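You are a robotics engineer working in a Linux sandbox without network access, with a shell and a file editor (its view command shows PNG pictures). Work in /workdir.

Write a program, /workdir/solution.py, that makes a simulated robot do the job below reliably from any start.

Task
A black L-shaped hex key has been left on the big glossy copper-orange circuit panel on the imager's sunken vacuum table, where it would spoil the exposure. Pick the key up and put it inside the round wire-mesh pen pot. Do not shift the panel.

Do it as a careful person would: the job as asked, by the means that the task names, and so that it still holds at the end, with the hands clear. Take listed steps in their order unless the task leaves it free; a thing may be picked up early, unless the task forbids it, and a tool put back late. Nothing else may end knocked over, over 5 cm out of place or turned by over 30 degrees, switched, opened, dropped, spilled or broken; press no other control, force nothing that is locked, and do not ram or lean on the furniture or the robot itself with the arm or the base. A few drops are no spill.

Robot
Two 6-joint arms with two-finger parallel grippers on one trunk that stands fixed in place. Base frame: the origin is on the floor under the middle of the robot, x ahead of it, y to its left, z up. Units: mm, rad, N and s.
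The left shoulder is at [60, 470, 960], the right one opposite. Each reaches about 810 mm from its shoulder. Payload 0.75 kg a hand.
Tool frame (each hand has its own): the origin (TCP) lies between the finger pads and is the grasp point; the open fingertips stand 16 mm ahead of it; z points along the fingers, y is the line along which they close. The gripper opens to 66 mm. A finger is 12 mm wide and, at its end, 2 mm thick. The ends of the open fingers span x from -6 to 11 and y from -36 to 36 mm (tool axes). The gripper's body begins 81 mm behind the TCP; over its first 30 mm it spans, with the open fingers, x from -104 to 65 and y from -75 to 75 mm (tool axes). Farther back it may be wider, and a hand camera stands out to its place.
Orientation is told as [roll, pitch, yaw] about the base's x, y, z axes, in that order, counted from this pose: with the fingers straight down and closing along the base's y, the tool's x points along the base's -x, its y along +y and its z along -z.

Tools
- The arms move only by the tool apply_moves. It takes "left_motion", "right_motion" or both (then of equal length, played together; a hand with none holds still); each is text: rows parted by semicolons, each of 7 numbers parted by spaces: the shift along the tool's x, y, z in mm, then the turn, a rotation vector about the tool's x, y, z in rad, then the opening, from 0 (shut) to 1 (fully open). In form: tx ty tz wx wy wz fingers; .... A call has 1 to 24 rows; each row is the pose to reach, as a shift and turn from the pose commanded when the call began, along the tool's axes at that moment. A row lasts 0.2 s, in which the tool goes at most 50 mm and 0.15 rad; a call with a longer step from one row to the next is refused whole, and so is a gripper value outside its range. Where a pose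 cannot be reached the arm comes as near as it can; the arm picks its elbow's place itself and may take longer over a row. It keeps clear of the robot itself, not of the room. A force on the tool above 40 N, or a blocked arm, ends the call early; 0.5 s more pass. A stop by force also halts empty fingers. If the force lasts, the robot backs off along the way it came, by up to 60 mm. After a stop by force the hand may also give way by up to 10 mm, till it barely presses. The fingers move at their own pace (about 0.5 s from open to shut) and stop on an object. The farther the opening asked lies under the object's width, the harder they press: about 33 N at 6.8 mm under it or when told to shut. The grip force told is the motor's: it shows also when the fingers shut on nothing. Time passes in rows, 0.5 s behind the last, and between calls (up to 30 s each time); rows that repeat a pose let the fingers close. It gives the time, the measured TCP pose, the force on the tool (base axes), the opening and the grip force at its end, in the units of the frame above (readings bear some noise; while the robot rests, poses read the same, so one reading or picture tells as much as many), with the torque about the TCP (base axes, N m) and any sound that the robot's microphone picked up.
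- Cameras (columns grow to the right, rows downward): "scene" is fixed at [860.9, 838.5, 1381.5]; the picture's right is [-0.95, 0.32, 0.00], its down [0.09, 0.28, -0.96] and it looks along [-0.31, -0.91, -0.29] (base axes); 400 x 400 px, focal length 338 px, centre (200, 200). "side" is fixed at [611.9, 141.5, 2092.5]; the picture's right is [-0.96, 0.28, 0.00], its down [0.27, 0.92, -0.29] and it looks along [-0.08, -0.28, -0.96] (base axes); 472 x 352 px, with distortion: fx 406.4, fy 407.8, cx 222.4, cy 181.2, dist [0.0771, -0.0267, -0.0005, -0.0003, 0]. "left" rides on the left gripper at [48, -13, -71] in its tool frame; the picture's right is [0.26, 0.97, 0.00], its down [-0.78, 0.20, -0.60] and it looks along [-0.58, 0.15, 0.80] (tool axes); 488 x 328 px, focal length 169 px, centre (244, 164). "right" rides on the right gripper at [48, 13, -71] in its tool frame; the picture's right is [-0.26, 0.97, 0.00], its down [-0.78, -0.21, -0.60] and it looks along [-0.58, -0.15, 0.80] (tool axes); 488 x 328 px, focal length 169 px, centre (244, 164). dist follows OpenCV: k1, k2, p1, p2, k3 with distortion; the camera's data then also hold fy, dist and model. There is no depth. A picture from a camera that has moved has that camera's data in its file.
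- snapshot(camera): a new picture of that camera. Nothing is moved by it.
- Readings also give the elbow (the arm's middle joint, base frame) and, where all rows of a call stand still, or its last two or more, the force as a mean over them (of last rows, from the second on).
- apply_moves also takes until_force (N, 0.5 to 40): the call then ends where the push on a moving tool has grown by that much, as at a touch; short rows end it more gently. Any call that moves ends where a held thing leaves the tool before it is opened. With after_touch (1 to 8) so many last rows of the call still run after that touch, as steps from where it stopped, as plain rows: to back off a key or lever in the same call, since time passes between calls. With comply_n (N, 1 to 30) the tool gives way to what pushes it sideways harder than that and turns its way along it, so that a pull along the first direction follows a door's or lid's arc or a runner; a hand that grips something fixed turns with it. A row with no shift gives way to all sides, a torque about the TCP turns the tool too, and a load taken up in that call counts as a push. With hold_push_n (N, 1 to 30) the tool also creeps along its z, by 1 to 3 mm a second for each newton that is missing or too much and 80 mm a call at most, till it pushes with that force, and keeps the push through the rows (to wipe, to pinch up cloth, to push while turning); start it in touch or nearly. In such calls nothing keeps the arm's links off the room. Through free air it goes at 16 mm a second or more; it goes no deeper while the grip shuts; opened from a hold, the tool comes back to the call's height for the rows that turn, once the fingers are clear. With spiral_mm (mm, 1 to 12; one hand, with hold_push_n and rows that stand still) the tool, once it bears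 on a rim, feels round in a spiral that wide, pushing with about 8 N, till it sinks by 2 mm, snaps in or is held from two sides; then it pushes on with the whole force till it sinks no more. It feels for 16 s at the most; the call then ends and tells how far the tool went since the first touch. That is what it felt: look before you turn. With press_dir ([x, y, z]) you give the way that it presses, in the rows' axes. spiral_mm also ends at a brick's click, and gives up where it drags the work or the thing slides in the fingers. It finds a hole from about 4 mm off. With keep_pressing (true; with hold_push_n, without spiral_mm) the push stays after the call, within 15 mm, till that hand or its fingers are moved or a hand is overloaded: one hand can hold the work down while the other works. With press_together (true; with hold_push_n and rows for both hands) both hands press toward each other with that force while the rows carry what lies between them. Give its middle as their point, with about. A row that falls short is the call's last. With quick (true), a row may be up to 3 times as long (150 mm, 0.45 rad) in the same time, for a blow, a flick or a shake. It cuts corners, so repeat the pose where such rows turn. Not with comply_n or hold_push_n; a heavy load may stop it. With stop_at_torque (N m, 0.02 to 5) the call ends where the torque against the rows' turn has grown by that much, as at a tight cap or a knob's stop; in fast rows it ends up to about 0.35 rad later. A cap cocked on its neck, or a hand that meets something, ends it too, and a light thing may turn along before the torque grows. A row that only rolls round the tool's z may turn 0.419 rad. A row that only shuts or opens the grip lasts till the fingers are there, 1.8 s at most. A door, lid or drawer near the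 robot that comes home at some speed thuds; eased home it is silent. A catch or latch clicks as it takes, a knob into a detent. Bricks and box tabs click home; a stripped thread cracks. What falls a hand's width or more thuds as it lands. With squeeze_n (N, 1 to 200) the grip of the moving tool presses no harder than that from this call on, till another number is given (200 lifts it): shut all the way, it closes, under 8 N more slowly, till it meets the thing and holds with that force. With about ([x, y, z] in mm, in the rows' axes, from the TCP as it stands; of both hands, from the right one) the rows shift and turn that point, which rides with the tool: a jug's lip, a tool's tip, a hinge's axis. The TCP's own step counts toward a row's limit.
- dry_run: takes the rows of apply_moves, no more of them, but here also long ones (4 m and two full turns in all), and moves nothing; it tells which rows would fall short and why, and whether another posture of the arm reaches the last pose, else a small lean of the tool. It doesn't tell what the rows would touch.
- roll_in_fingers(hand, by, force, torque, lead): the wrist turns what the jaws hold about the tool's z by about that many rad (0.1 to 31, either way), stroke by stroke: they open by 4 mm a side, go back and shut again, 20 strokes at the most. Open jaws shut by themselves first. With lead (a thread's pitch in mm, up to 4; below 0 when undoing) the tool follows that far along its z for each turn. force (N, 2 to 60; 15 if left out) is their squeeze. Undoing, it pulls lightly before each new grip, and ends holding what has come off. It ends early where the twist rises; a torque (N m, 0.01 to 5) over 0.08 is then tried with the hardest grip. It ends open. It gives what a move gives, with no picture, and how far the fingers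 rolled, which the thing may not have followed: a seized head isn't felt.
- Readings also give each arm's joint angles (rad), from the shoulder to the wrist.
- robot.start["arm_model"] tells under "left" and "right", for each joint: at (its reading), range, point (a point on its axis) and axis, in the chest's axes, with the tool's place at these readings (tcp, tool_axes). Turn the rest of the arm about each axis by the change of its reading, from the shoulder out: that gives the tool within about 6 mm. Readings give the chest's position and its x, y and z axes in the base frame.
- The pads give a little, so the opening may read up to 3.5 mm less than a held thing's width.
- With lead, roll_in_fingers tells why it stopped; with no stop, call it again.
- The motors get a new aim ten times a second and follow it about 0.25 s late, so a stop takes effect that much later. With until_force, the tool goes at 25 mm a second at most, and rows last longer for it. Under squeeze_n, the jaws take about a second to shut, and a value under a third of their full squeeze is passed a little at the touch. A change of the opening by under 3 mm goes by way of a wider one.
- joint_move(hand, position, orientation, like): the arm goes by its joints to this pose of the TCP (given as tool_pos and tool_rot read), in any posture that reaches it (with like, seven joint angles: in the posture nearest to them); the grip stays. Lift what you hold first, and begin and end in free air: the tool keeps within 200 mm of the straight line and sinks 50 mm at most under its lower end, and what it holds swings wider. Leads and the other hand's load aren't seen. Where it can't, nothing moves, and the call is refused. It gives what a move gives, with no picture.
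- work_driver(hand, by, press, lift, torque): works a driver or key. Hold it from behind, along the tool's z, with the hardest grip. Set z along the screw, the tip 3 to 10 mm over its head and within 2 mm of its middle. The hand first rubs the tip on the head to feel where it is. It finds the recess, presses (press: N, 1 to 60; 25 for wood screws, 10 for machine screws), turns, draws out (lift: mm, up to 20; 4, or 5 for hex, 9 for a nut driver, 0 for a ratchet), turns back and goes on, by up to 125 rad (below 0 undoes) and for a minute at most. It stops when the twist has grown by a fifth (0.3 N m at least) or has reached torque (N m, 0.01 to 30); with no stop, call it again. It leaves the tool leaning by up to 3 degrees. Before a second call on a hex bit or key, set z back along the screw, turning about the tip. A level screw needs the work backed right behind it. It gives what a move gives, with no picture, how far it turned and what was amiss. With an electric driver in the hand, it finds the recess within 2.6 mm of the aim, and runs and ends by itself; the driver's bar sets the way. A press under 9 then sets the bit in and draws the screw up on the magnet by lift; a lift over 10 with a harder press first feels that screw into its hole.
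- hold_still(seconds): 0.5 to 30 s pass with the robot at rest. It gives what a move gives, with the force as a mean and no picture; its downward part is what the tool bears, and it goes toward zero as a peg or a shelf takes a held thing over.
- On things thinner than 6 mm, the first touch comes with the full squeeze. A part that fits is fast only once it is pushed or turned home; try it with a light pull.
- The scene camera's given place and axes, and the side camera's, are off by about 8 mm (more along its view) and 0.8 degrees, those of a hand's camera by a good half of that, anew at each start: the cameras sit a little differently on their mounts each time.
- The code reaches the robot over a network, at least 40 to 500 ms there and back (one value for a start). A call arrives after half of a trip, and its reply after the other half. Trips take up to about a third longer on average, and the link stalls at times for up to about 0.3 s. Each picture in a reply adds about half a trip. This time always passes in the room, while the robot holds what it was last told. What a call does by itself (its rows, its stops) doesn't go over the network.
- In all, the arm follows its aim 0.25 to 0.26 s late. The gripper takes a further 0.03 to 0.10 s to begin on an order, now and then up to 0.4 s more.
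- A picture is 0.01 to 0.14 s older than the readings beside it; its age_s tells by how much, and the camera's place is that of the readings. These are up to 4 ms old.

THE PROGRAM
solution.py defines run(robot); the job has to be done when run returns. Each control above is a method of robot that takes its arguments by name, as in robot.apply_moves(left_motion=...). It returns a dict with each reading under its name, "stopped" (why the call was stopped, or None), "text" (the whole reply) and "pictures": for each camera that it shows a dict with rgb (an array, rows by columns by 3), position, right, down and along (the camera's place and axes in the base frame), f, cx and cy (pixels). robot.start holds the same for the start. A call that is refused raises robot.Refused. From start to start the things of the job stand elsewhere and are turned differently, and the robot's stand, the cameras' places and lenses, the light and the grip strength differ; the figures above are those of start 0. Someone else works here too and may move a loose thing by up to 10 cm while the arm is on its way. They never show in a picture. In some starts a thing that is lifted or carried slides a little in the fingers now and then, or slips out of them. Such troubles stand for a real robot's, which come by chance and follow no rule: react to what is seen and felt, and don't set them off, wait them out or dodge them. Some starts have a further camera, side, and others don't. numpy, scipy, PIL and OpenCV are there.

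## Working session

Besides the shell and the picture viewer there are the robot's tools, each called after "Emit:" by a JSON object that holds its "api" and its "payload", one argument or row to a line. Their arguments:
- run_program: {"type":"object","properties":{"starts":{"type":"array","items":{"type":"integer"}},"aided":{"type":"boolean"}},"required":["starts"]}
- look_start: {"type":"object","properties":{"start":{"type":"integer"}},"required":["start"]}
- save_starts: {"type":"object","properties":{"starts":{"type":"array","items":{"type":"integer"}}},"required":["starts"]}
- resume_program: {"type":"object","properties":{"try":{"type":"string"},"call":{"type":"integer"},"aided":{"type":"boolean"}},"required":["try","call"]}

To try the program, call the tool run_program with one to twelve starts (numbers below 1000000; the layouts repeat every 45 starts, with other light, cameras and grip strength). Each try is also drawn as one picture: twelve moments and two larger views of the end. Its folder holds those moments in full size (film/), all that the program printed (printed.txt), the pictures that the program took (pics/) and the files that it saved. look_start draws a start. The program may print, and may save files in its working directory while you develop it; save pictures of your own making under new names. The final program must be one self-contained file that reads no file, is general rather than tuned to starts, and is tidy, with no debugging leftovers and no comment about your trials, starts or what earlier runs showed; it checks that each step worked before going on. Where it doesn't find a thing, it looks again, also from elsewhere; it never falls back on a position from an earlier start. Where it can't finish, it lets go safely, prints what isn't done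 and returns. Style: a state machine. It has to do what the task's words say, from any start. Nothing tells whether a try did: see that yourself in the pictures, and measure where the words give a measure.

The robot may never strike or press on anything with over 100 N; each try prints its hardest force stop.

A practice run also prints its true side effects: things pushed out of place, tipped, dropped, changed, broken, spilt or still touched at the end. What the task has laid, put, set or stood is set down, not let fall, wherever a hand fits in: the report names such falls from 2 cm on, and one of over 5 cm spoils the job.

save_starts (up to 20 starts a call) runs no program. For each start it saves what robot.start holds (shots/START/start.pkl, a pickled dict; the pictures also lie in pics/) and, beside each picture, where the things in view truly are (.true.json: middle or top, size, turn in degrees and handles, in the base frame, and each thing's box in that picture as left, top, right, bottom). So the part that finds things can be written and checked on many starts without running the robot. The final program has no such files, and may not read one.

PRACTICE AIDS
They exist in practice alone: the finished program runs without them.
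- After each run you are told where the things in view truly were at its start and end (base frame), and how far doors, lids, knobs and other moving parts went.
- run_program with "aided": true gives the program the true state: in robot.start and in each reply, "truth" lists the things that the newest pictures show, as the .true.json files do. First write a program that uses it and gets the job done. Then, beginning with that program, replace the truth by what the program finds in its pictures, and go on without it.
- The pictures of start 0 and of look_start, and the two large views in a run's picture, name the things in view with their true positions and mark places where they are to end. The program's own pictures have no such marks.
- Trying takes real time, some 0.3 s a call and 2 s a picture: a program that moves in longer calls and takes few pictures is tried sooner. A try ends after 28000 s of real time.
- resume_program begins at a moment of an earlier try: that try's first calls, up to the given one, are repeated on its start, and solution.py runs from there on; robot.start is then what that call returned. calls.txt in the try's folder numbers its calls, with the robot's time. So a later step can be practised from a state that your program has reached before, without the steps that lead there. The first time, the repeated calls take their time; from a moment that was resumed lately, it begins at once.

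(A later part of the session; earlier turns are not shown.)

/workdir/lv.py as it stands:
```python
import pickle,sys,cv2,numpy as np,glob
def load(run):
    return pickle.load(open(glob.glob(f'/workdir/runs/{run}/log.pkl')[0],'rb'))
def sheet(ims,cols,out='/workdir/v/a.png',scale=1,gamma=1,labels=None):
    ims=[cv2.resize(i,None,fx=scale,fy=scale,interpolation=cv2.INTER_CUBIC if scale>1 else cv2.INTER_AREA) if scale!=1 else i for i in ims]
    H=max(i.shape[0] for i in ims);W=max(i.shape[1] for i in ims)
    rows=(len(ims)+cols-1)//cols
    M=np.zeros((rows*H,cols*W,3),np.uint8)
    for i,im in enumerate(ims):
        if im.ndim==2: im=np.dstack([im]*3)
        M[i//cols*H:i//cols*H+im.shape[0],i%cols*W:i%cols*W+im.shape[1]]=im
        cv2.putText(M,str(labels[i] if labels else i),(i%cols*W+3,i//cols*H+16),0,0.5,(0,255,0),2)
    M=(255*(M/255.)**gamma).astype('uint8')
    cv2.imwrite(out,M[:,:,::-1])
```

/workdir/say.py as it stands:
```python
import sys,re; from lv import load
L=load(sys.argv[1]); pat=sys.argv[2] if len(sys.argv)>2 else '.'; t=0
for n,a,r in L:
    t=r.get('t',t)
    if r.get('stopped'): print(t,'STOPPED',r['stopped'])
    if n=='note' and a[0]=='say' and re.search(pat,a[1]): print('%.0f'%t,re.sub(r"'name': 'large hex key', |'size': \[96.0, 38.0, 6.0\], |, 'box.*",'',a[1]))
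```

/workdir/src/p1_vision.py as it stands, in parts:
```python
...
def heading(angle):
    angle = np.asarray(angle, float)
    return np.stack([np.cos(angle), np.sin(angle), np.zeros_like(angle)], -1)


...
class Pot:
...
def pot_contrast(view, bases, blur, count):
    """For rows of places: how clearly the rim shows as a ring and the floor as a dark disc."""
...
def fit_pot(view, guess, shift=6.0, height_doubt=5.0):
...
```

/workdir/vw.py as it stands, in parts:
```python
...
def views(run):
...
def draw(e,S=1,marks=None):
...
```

View /workdir/v/a.png

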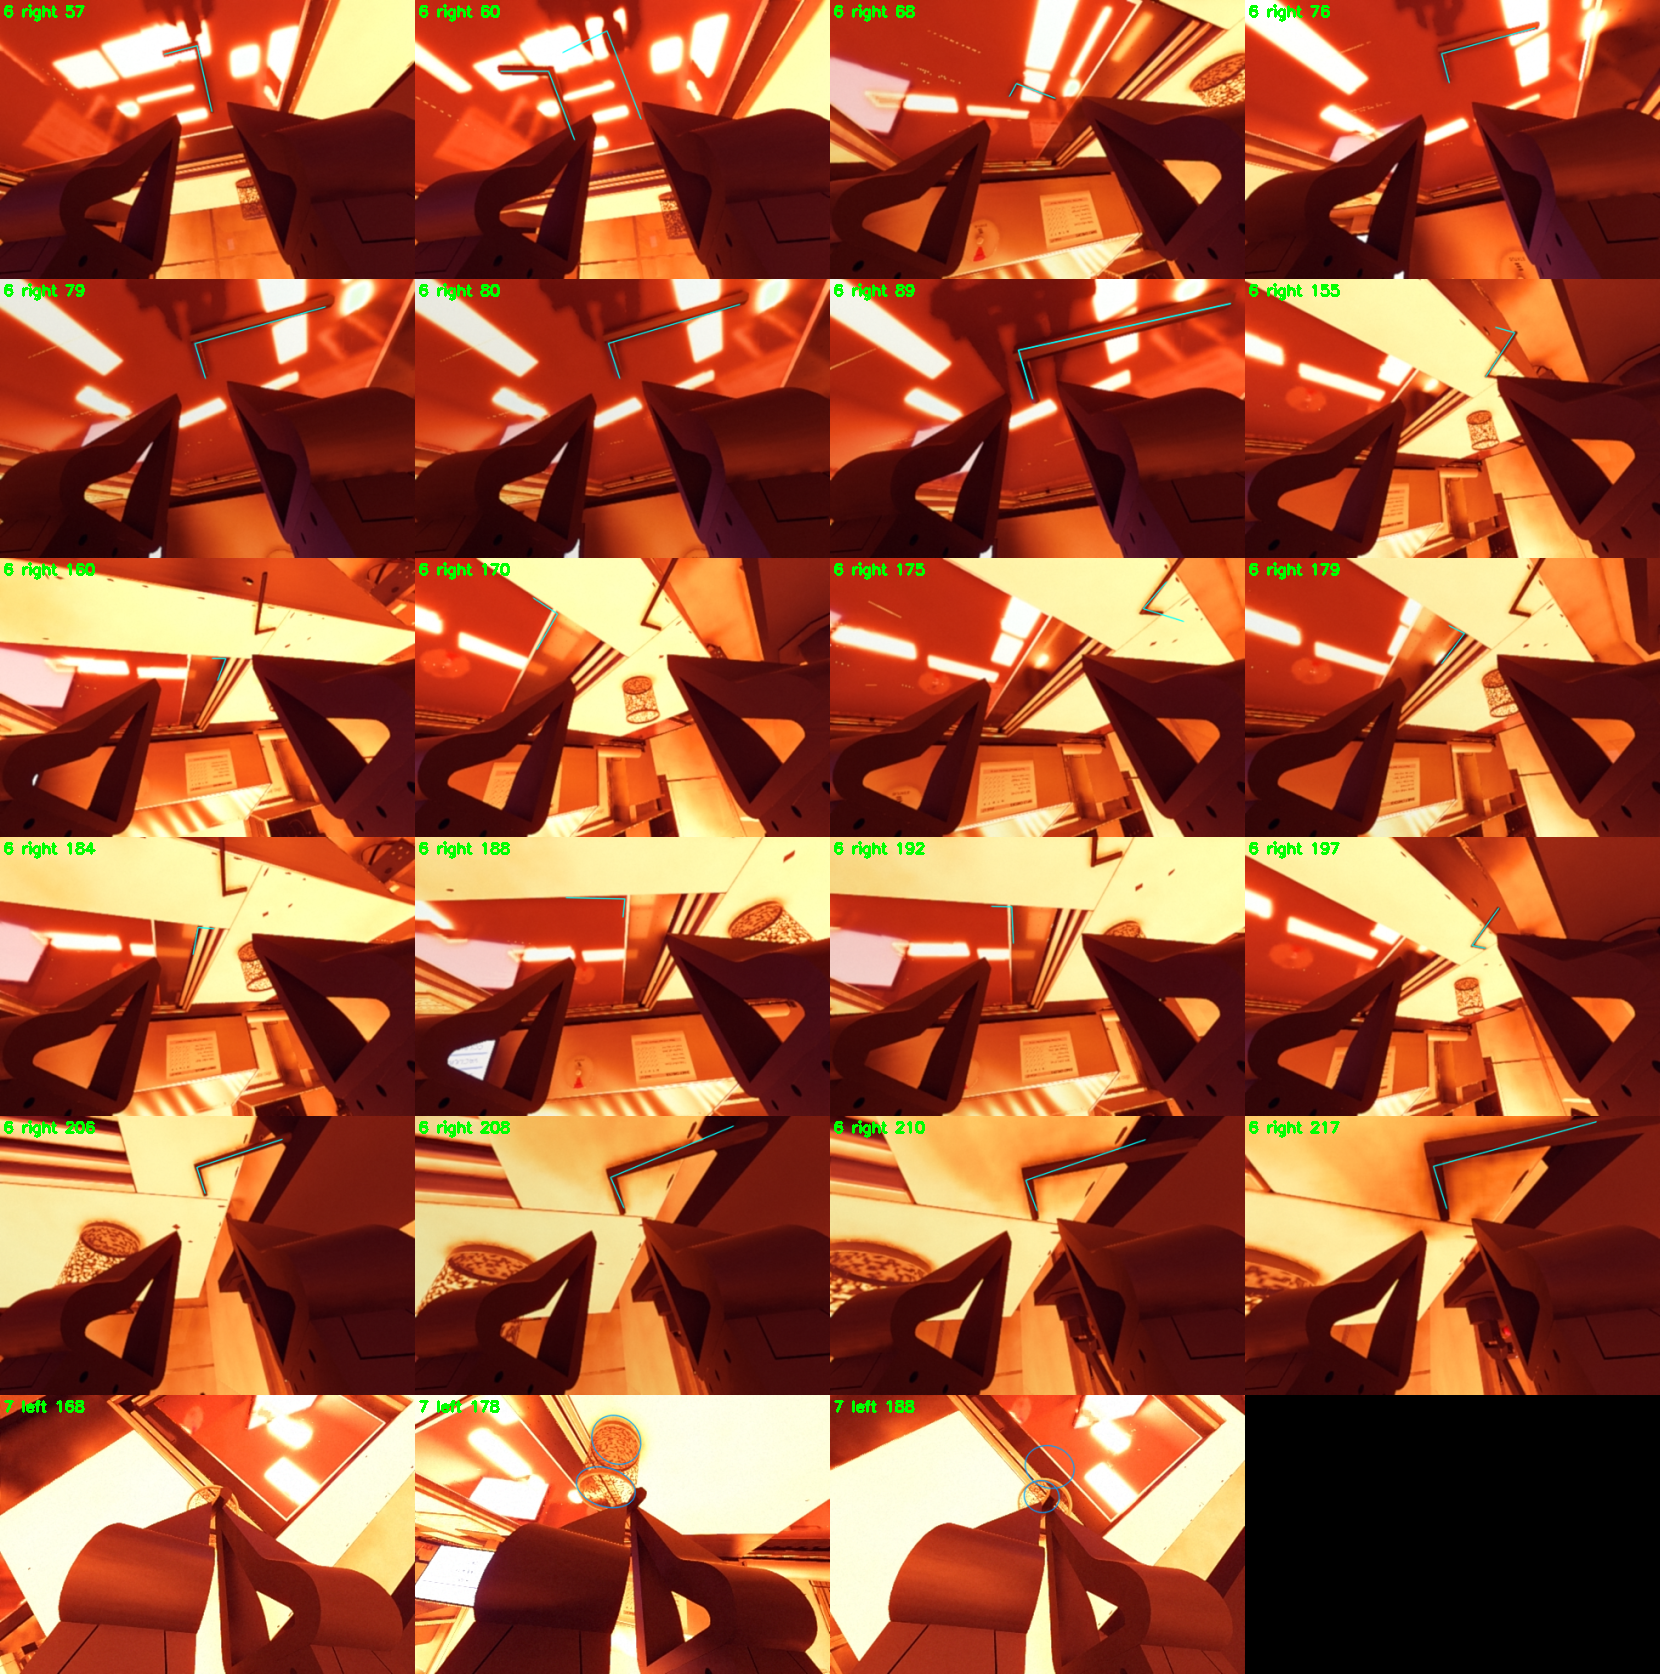

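```bash
cd /workdir && cat > calls.py <<'E'
import sys,numpy as np; from lv import load
np.set_printoptions(precision=1,suppress=True,linewidth=200)
L=load(sys.argv[1]); t0,t1=map(float,sys.argv[2:4]); t=0
for n,a,r in L:
    t=r.get('t',t)
    if not t0<=t<=t1: continue
    if n=='apply_moves':
        h=[k for k in a if k.endswith('motion')][0][:-7]; rows=a[h+'_motion'].split(';'); k=[x for x in r.get('truth') or [] if 'hex' in x['name']]
        print('%.1f'%t,h[0],len(rows),np.array(rows[-1].split(),float)[:3],'tcp',np.array(r[h+'_tool_pos']),'w',r[h+'_width'],'ff',r[h+'_finger_force'],'F',r[h+'_contact_force'],r['stopped'] or '',r.get('sound') or '',k and (k[0]['centre'],k[0]['yaw'],k[0]['tilt']))
        if r['stopped'] and len(sys.argv)>4: print(r['text'])
    if n=='note' and a[0]=='say': print('   ',a[1][:150])
E
python3 calls.py 009_start6 136 146 1; for s in 0 1 12 24; do echo == $s; python3 say.py 009_start$s 'STATE (car|sta|che|rec)|fit_pot|near.*\] s|inser|touched|key_in|EXC|grasp ' | cut -c1-130 | grep -v search_key; done
```

```text
136.9 l 2 [-6.   0.5 -7.3] tcp [336.2 -80.2 903.3] w 34.3 ff 0.0 F [-4.2, 4.2, -0.2]   ([358.0, -115.0, 903.0], -96.0, 0)
    touched [-0.7 -0.5  2.6] F [-4.2, 4.2, -0.2]
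    refit [ 328. -167.  884.] 83 -1 s0.62 TRUE [358.0, -115.0, 903.0] yaw -96.0 tilt 0
138.5 l 3 [0. 0. 0.] tcp [337.7 -78.9 903.1] w 4.9 ff 20.5 F [-0.3, -0.1, 0.2]   ([360.0, -115.0, 903.0], -96.0, 0)
140.7 l 8 [-41.3   3.6 -50. ] tcp [335.5 -76.3 940.9] w 4.9 ff 20.9 F [-0.5, 1.8, -8.9]   ([354.0, -113.0, 941.0], -96.0, 2)
141.7 l 2 [ -9.7   0.8 -11.7] tcp [336.4 -77.8 956.1] w 4.9 ff 21.2 F [-0.9, 1.0, -9.6]   ([354.0, -115.0, 956.0], -96.0, 2)
    STATE carry_to_pot
    insertion 0.1s ('leans', [36, 36], 'room', 12.5)
143.7 l 6 [-67.2   5.9 -81.3] tcp [ 335.4  -78.4 1081.5] w 0.0 ff 15.1 F [-12.2, 16.9, -11.1]   ([300.0, 4.0, 903.0], 23.0, 0)
    EXC carry_to_pot Slipped()
    STATE recover
145.1 l 3 [0. 0. 0.] tcp [ 335.8  -78.  1082.3] w 12.0 ff 0.0 F [-11.5, 16.8, -11.1]   ([300.0, 4.0, 903.0], 23.0, 0)
    STATE find_key
145.8 l 1 [ -5.   -5.1 -18.4] tcp [ 332.9  -73.2 1081.4] w 12.0 ff 0.1 F [0.5, -1.9, -7.5]   ([300.0, 4.0, 903.0], 23.0, 0)
== 0
23 search_pot 0.5s near [492. 191. 900.] s0.85|[496.  14. 906.] s0.11|[525. 134. 910.] s-0.00
55 grasp right S 1 49 0 False comfort 1.0
75 grasp right S 1 28 0 False comfort 1.0
97 touched [ 1.8  1.1 -1.4] F [-0.1, -0.2, 3.3]
117 touched [-0.   0.6 -2.9] F [-0.2, -0.6, 4.1]
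123 grasp left L -1 45 0 True comfort 1.0
150 touched [-0.6 -1.1  3.3] F [-8.1, 5.6, -0.2]
155 STATE carry_to_pot
155 insertion 0.1s ('leans', [36, 36], 'room', 12.5)
164 search_pot 0.2s near [495. 189. 893.] s0.58
164 STATE stand_in_pot
165 fit_pot [495. 192. 891.] s0.54 TRUE [460.0, 167.0, 1059.0] yaw 134.0 tilt 85
173 fit_pot [494. 193. 891.] s0.19 TRUE [512.0, 182.0, 974.0] yaw 136.0 tilt 86
177 touched [ 1.2  2.  15.4] F [-3.5, 4.8, -1.1]
181 STATE check
189 fit_pot [492. 191. 902.] s0.75 TRUE [518.0, 185.0, 952.0] yaw -171.0 tilt 78
189 key_in_pot 353 TRUE [518.0, 185.0, 952.0] yaw -171.0 tilt 78
== 1
26 search_pot 0.2s near [439. 213. 899.] s0.74
59 grasp right S 1 28 0 False comfort 1.0
85 touched [ 0.6 -0.5  4.5] F [2.1, 0.1, 3.3]
94.2 STOPPED stopped in row 10 (right hand): the held thing left the tool; the commanded pose is now the measured one
94 EXC lay_down Slipped()
94 STATE recover
102 grasp right L 1 19 0 False comfort 1.0
128 touched [0.4 0.9 6. ] F [0.1, -0.7, 4.2]
150 touched [-0.5  0.7  2.9] F [-1.8, -0.4, 0.6]
155 grasp left L -1 45 0 True comfort 1.0
185 touched [-0.8 -0.7  2.7] F [-5.3, 6.9, 0.0]
190 STATE carry_to_pot
190 insertion 0.1s ('leans', [27, 27], 'room', 13.4)
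200 search_pot 0.2s near [440. 212. 898.] s0.61
200 STATE stand_in_pot
202 fit_pot [442. 212. 896.] s0.62 TRUE [404.0, 197.0, 1070.0] yaw -81.0 tilt 107
210 fit_pot [440. 210. 899.] s0.37 TRUE [436.0, 224.0, 980.0] yaw -80.0 tilt 108
220 touched [-0.2  1.  -0. ] F [-6.8, 7.7, -2.5]
224 STATE check
229 fit_pot [441. 211. 898.] s0.63 TRUE [436.0, 224.0, 949.0] yaw -93.0 tilt 113
229 key_in_pot 386 TRUE [436.0, 224.0, 949.0] yaw -93.0 tilt 113
== 12
28 search_pot 0.2s near [469. 133. 901.] s0.50
32 search_pot 0.2s near [475. 133. 893.] s0.62
66 grasp right S 1 28 0 False comfort 1.0
92 touched [1.3 0.  1.1] F [-1.9, -2.4, 1.5]
113 touched [-0.9  0.2  1.4] F [-2.7, -2.5, -1.0]
118 grasp left L -1 45 0 True comfort 1.0
148 touched [-0.7 -1.6  5.3] F [-5.6, 6.5, -0.1]
153 STATE carry_to_pot
153 insertion 0.1s ('leans', [36, 36], 'room', 12.5)
164 search_pot 0.2s near [481. 131. 888.] s0.48
164 STATE stand_in_pot
166 fit_pot [481. 132. 885.] s0.41 TRUE [438.0, 109.0, 1078.0] yaw 160.0 tilt 81
174 fit_pot [478. 132. 891.] s0.31 TRUE [492.0, 119.0, 981.0] yaw 166.0 tilt 80
185 touched [0.4 2.6 1.4] F [-9.0, 11.4, -3.3]
190 STATE check
199 fit_pot [484. 127. 887.] s0.49 TRUE [494.0, 123.0, 953.0] yaw -166.0 tilt 76
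199 key_in_pot 256 TRUE [494.0, 123.0, 953.0] yaw -166.0 tilt 76
== 24
24 search_pot 0.4s near [380.  75. 909.] s0.67|[456.  16. 895.] s0.15|[528.  33. 896.] s0.06
55 grasp right S 1 31 0 False comfort 0.73
78 touched [ 1.2 -1.   6.2] F [1.3, 0.0, 2.4]
97 touched [-0.9  0.1  0.2] F [0.1, 0.8, -2.3]
102 grasp left L -1 45 0 True comfort 0.68
122 touched [ 1.1 -1.9  3.7] F [8.8, -22.0, 6.1]
127 STATE carry_to_pot
127 insertion 0.1s ('leans', [38, 38], 'room', 13.6)
138 search_pot 0.3s near [450.  -3. 893.] s0.14|[358.  43. 907.] s0.09
143 search_pot 0.3s near [381.  76. 909.] s0.66|[486.  13. 890.] s-0.33
143 STATE carry_to_pot
143 insertion 0.1s ('leans', [38, 38], 'room', 13.6)
150 search_pot 0.3s near [380.  68. 885.] s0.40|[447.   0. 900.] s0.11
150 STATE stand_in_pot
152 fit_pot [377.  68. 883.] s0.48 TRUE [384.0, 115.0, 1066.0] yaw 18.0 tilt 79
158 fit_pot [376.  69. 883.] s0.05 TRUE [367.0, 60.0, 980.0] yaw 15.0 tilt 79
162 STATE carry_to_pot
162 insertion 0.1s ('leans', [32, 32], 'room', 13.6)
164 search_pot 0.3s near [379.  70. 888.] s0.42|[449.  10. 904.] s0.09
164 STATE stand_in_pot
165 fit_pot [380.  69. 887.] s0.52 TRUE [382.0, 109.0, 1067.0] yaw 54.0 tilt 75
171 fit_pot [377.  70. 886.] s0.40 TRUE [370.0, 63.0, 965.0] yaw 56.0 tilt 74
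178 touched [ 1.1 -3.1  0.3] F [3.0, -3.8, 4.8]
183 STATE check
191 fit_pot [381.  76. 896.] s0.65 TRUE [368.0, 64.0, 950.0] yaw 68.0 tilt 69
191 key_in_pot 315 TRUE [368.0, 64.0, 950.0] yaw 68.0 tilt 69
```

```bash
cd /workdir && python3 calls.py 009_start1 85 96 1 | cut -c1-600; python3 - <<'E'
from lv import *
import glob,os
for p in sorted(glob.glob('runs/*/log.pkl')):
    run=p.split('/')[1]; L=load(run); last=None; t0=None
    for n,a,r in L:
        if n!='apply_moves': continue
        h=[k for k in a if k.endswith('motion')][0][:-7]; w=r[h+'_width']; k=[x for x in r.get('truth') or [] if 'hex' in x['name']]
        op=float(a[h+'_motion'].split()[-1])
        if op==0 and 3<w<8:
            if last is None: t0=r['t']
            last=(r['t'],r[h+'_tool_pos'],k and (k[0]['centre'],k[0]['yaw']))
        else:
            if last and op==0: print(run,'grasped',t0,'last held',last,'-> t',r['t'],r[h+'_tool_pos'],k and (k[0]['centre'],k[0]['yaw']),r['stopped'],r.get('sound'))
            elif last: print(run,'   held %.0f s'%(r['t']-t0))
            last=None
E
```

```text
85.4 r 4 [ -4.8   0.1 -10.1] tcp [ 588.7 -183.3  889.9] w 34.1 ff 0.2 F [2.1, 0.1, 3.3]   ([582.0, -130.0, 877.0], -90.0, 0)
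    touched [ 0.6 -0.5  4.5] F [2.1, 0.1, 3.3]
    refit [ 567. -184.  873.] 93 -1 s0.43 TRUE [582.0, -130.0, 877.0] yaw -90.0 tilt 0
87.6 r 3 [0. 0. 0.] tcp [ 586.9 -182.1  889.8] w 4.8 ff 33.4 F [-1.4, -1.8, 3.0]   ([582.0, -129.0, 877.0], -90.0, 0)
90.3 r 9 [-33.5   0.4 -71. ] tcp [ 583.2 -183.9  937.9] w 4.8 ff 33.2 F [-2.3, -1.7, -9.5]   ([578.0, -133.0, 923.0], -90.0, 3)
91.5 r 2 [ -7.8   0.1 -16.6] tcp [ 583.9 -183.3  955.2] w 4.8 ff 32.7 F [-0.7, 0.1, -8.7]   ([579.0, -132.0, 940.0], -90.0, 3)
    STATE lay_down
94.2 r 19 [ 237.7   -7.5 -112.2] tcp [ 475.9 -184.5  971.3] w 0.0 ff 24.9 F [-13.0, -11.5, -2.1] stopped in row 10 (right hand): the held thing left the tool; the commanded pose is now the measured one  ([506.0, -140.0, 877.0], -103.0, 180)
t: 94.2
left_tool_pos: [306.3, 473.5, 1174.2]
left_tool_rot: [-0.033, -0.007, 0.0]
left_contact_force: [-0.5, 0.5, 0.1]
left_ft_torque: [-0.01, -0.02, 0.01]
left_width: 66.0
left_finger_force: 0.1
left_joint angles: [-0.042, -0.307, 0.0, 1.503, 0.037, 1.941, -0.03]
left_elbow: [25.8, 469.0, 1264.0]
right_tool_pos: [475.9, -184.5, 971.3]
right_tool_rot: [-0.032, -0.401, -0.087]
right_contact_force: [-13.0, -11.5, -2.1]
right_ft_torque: [-0.3, 0.18, -0.13]
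right_width: 0.0
right_finger_force: 24.9
right_joint angles: [0.723, 0.351, 0.0, 1.442, -0.347, 1.114, 0.934]
right_elbow: [178.9, -365.1, 1221.0]
right joints allow a turn about the tool's z of: [2.094, -3.84]
chest position: [-0.1, 0.0, 959.8]
chest axes: [[1.0, 0.0, 0.0], [0.0, 1.0, 0.0], [0.0, 0.0, 1.0]]
stopped in row 10 (right hand): the held thing left the tool; the commanded pose is now the measured one
    EXC lay_down Slipped()
    STATE recoverTraceback (most recent call last):
  File "<stdin>", line 5, in <module>
ValueError: not enough values to unpack (expected 3, got 2)
```

```bash
cd /workdir && cat > slips.py <<'E'
from lv import *
import glob,os
for p in sorted(x for pat in sys.argv[1:] for x in glob.glob('runs/%s/log.pkl'%pat)):
    run=p.split('/')[1]; L=load(run); last=None; t0=None; held=[]
    for n,a,r in L:
        if n!='apply_moves': continue
        h=[k for k in a if k.endswith('motion')][0][:-7]; w=r[h+'_width']; k=[x for x in r.get('truth') or [] if 'hex' in x['name']]
        op=float(a[h+'_motion'].split()[-1])
        if op==0 and 3<w<8:
            if last is None: t0=r['t']
            last=(r['t'],r[h+'_tool_pos'],k and (k[0]['centre'],k[0]['yaw']))
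        else:
            if last and op==0: print(run,'grasped',t0,'last held',last,'-> t',r['t'],r[h+'_tool_pos'],k and (k[0]['centre'],k[0]['yaw'],k[0]['tilt']),(r['stopped'] or '')[:20],r.get('sound'))
            last=None
E
python3 slips.py '00[6-9]*'
```

```text
006_start0 grasped 196.9 last held (200.0, [399.9, -79.1, 949.6], ([409.0, -112.0, 927.0], -95.0)) -> t 202.7 [385.3, -54.9, 1054.1] ([405.0, -95.0, 903.0], -94.0, 0) stopped in row 8 (le None
009_start1 grasped 87.6 last held (91.5, [583.9, -183.3, 955.2], ([579.0, -132.0, 940.0], -90.0)) -> t 94.2 [475.9, -184.5, 971.3] ([506.0, -140.0, 877.0], -103.0, 180) stopped in row 10 (r None
009_start6 grasped 138.5 last held (141.7, [336.4, -77.8, 956.1], ([354.0, -115.0, 956.0], -96.0)) -> t 143.7 [335.4, -78.4, 1081.5] ([300.0, 4.0, 903.0], 23.0, 0)  None
```

```bash
cd /workdir && export OMP_NUM_THREADS=1 && cat > p2.py <<'E'
from vw import *; import solution as S
np.set_printoptions(precision=2,suppress=True)
ims=[];lab=[]
for run in sys.argv[1:]:
    pot=None
    for e in views(run):
        m=[a for a in e['marks'] if a[0]=='pot']
        if pot is not None and e.get('holding') and np.linalg.norm((e['tip']-pot.base)[:2])<45:
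            v=e['v']; p=S.fit_pot(v,pot,4); off=[S.fit_pot(v,S.Pot(pot.base+50*heading(a)),4) for a in (0,1.5,3,4.5)]
            print(run,round(e['t']),'h %.0f'%(e['tip'][2]-pot.base[2]),(p.base-pot.base).round(),S.pot_contrast(v,p.base[None],0,60)[0],round(p.score,2),'| off',np.array([S.pot_contrast(v,o.base[None],0,60)[0,0] for o in off]))
            ims.append(draw(e,1,[('pot',p.base)])[:220]); lab.append('%s %.0f'%(run,e['t']))
        if m: pot=S.Pot(m[0][1])
sheet(ims,4,labels=lab,scale=.8)
E
python3 p2.py 009_start0 009_start1 009_start12 009_start24
```

```text
009_start0 164 h 217 [ 4. -1. -7.] [0.83 0.36] 0.58 | off [0.04 0.04 0.01 0.09]
009_start0 165 h 202 [ 0.  3. -1.] [0.82 0.38] 0.54 | off [0.07 0.02 0.07 0.09]
009_start0 168 h 210 [-0. 14. -0.] [-0.01  0.  ] -0.64 | off [-0.    0.04  0.    0.01]
009_start0 173 h 123 [-1.  2. -1.] [0.67 0.  ] 0.16 | off [0.03 0.08 0.   0.06]
009_start1 200 h 216 [ 2. -1. -1.] [0.58 0.33] 0.61 | off [0.06 0.05 0.02 0.09]
009_start1 202 h 201 [ 2.  1. -2.] [0.56 0.3 ] 0.62 | off [0.08 0.04 0.18 0.06]
009_start1 206 h 196 [-1. -1.  4.] [0.29 0.4 ] 0.3 | off [0.03 0.06 0.05 0.02]
009_start1 210 h 113 [-2. -2.  3.] [0.5  0.25] 0.37 | off [0.06 0.04 0.03 0.02]
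009_start12 164 h 215 [ 6. -1. -6.] [0.76 0.4 ] 0.48 | off [0.13 0.06 0.23 0.23]
009_start12 166 h 215 [ 0.  0. -2.] [0.71 0.43] 0.41 | off [0.14 0.05 0.04 0.25]
009_start12 169 h 211 [ 7. -5.  1.] [0.09 0.03] -0.29 | off [ 0.16 -0.    0.    0.18]
009_start12 174 h 120 [-3.  0.  5.] [0.72 0.03] 0.31 | off [0.11 0.08 0.   0.14]
009_start24 138 h 218 [  0.  -5. -20.] [0.75 0.24] 0.34 | off [0.18 0.08 0.21 0.16]
009_start24 150 h 228 [ -1.  -6. -22.] [0.76 0.27] 0.36 | off [0.18 0.08 0.12 0.15]
009_start24 152 h 202 [-2. -0. -2.] [0.76 0.46] 0.48 | off [0.18 0.09 0.08 0.1 ]
009_start24 154 h 209 [-6. -4. -2.] [0.09 0.  ] -0.57 | off [0.15 0.   0.22 0.14]
009_start24 158 h 118 [-1.  1. -0.] [0.58 0.  ] 0.05 | off [0.07 0.   0.3  0.03]
009_start24 164 h 214 [3. 0. 3.] [0.81 0.35] 0.43 | off [0.07 0.17 0.26 0.02]
009_start24 165 h 198 [ 0. -1. -2.] [0.74 0.52] 0.52 | off [0.11 0.09 0.32 0.06]
009_start24 168 h 204 [ 13. -11.   0.] [0.1 0. ] -0.37 | off [0.21 0.   0.22 0.16]
009_start24 171 h 98 [-3.  0. -2.] [0.61 0.29] 0.4 | off [0.21 0.   0.14 0.3 ]
```

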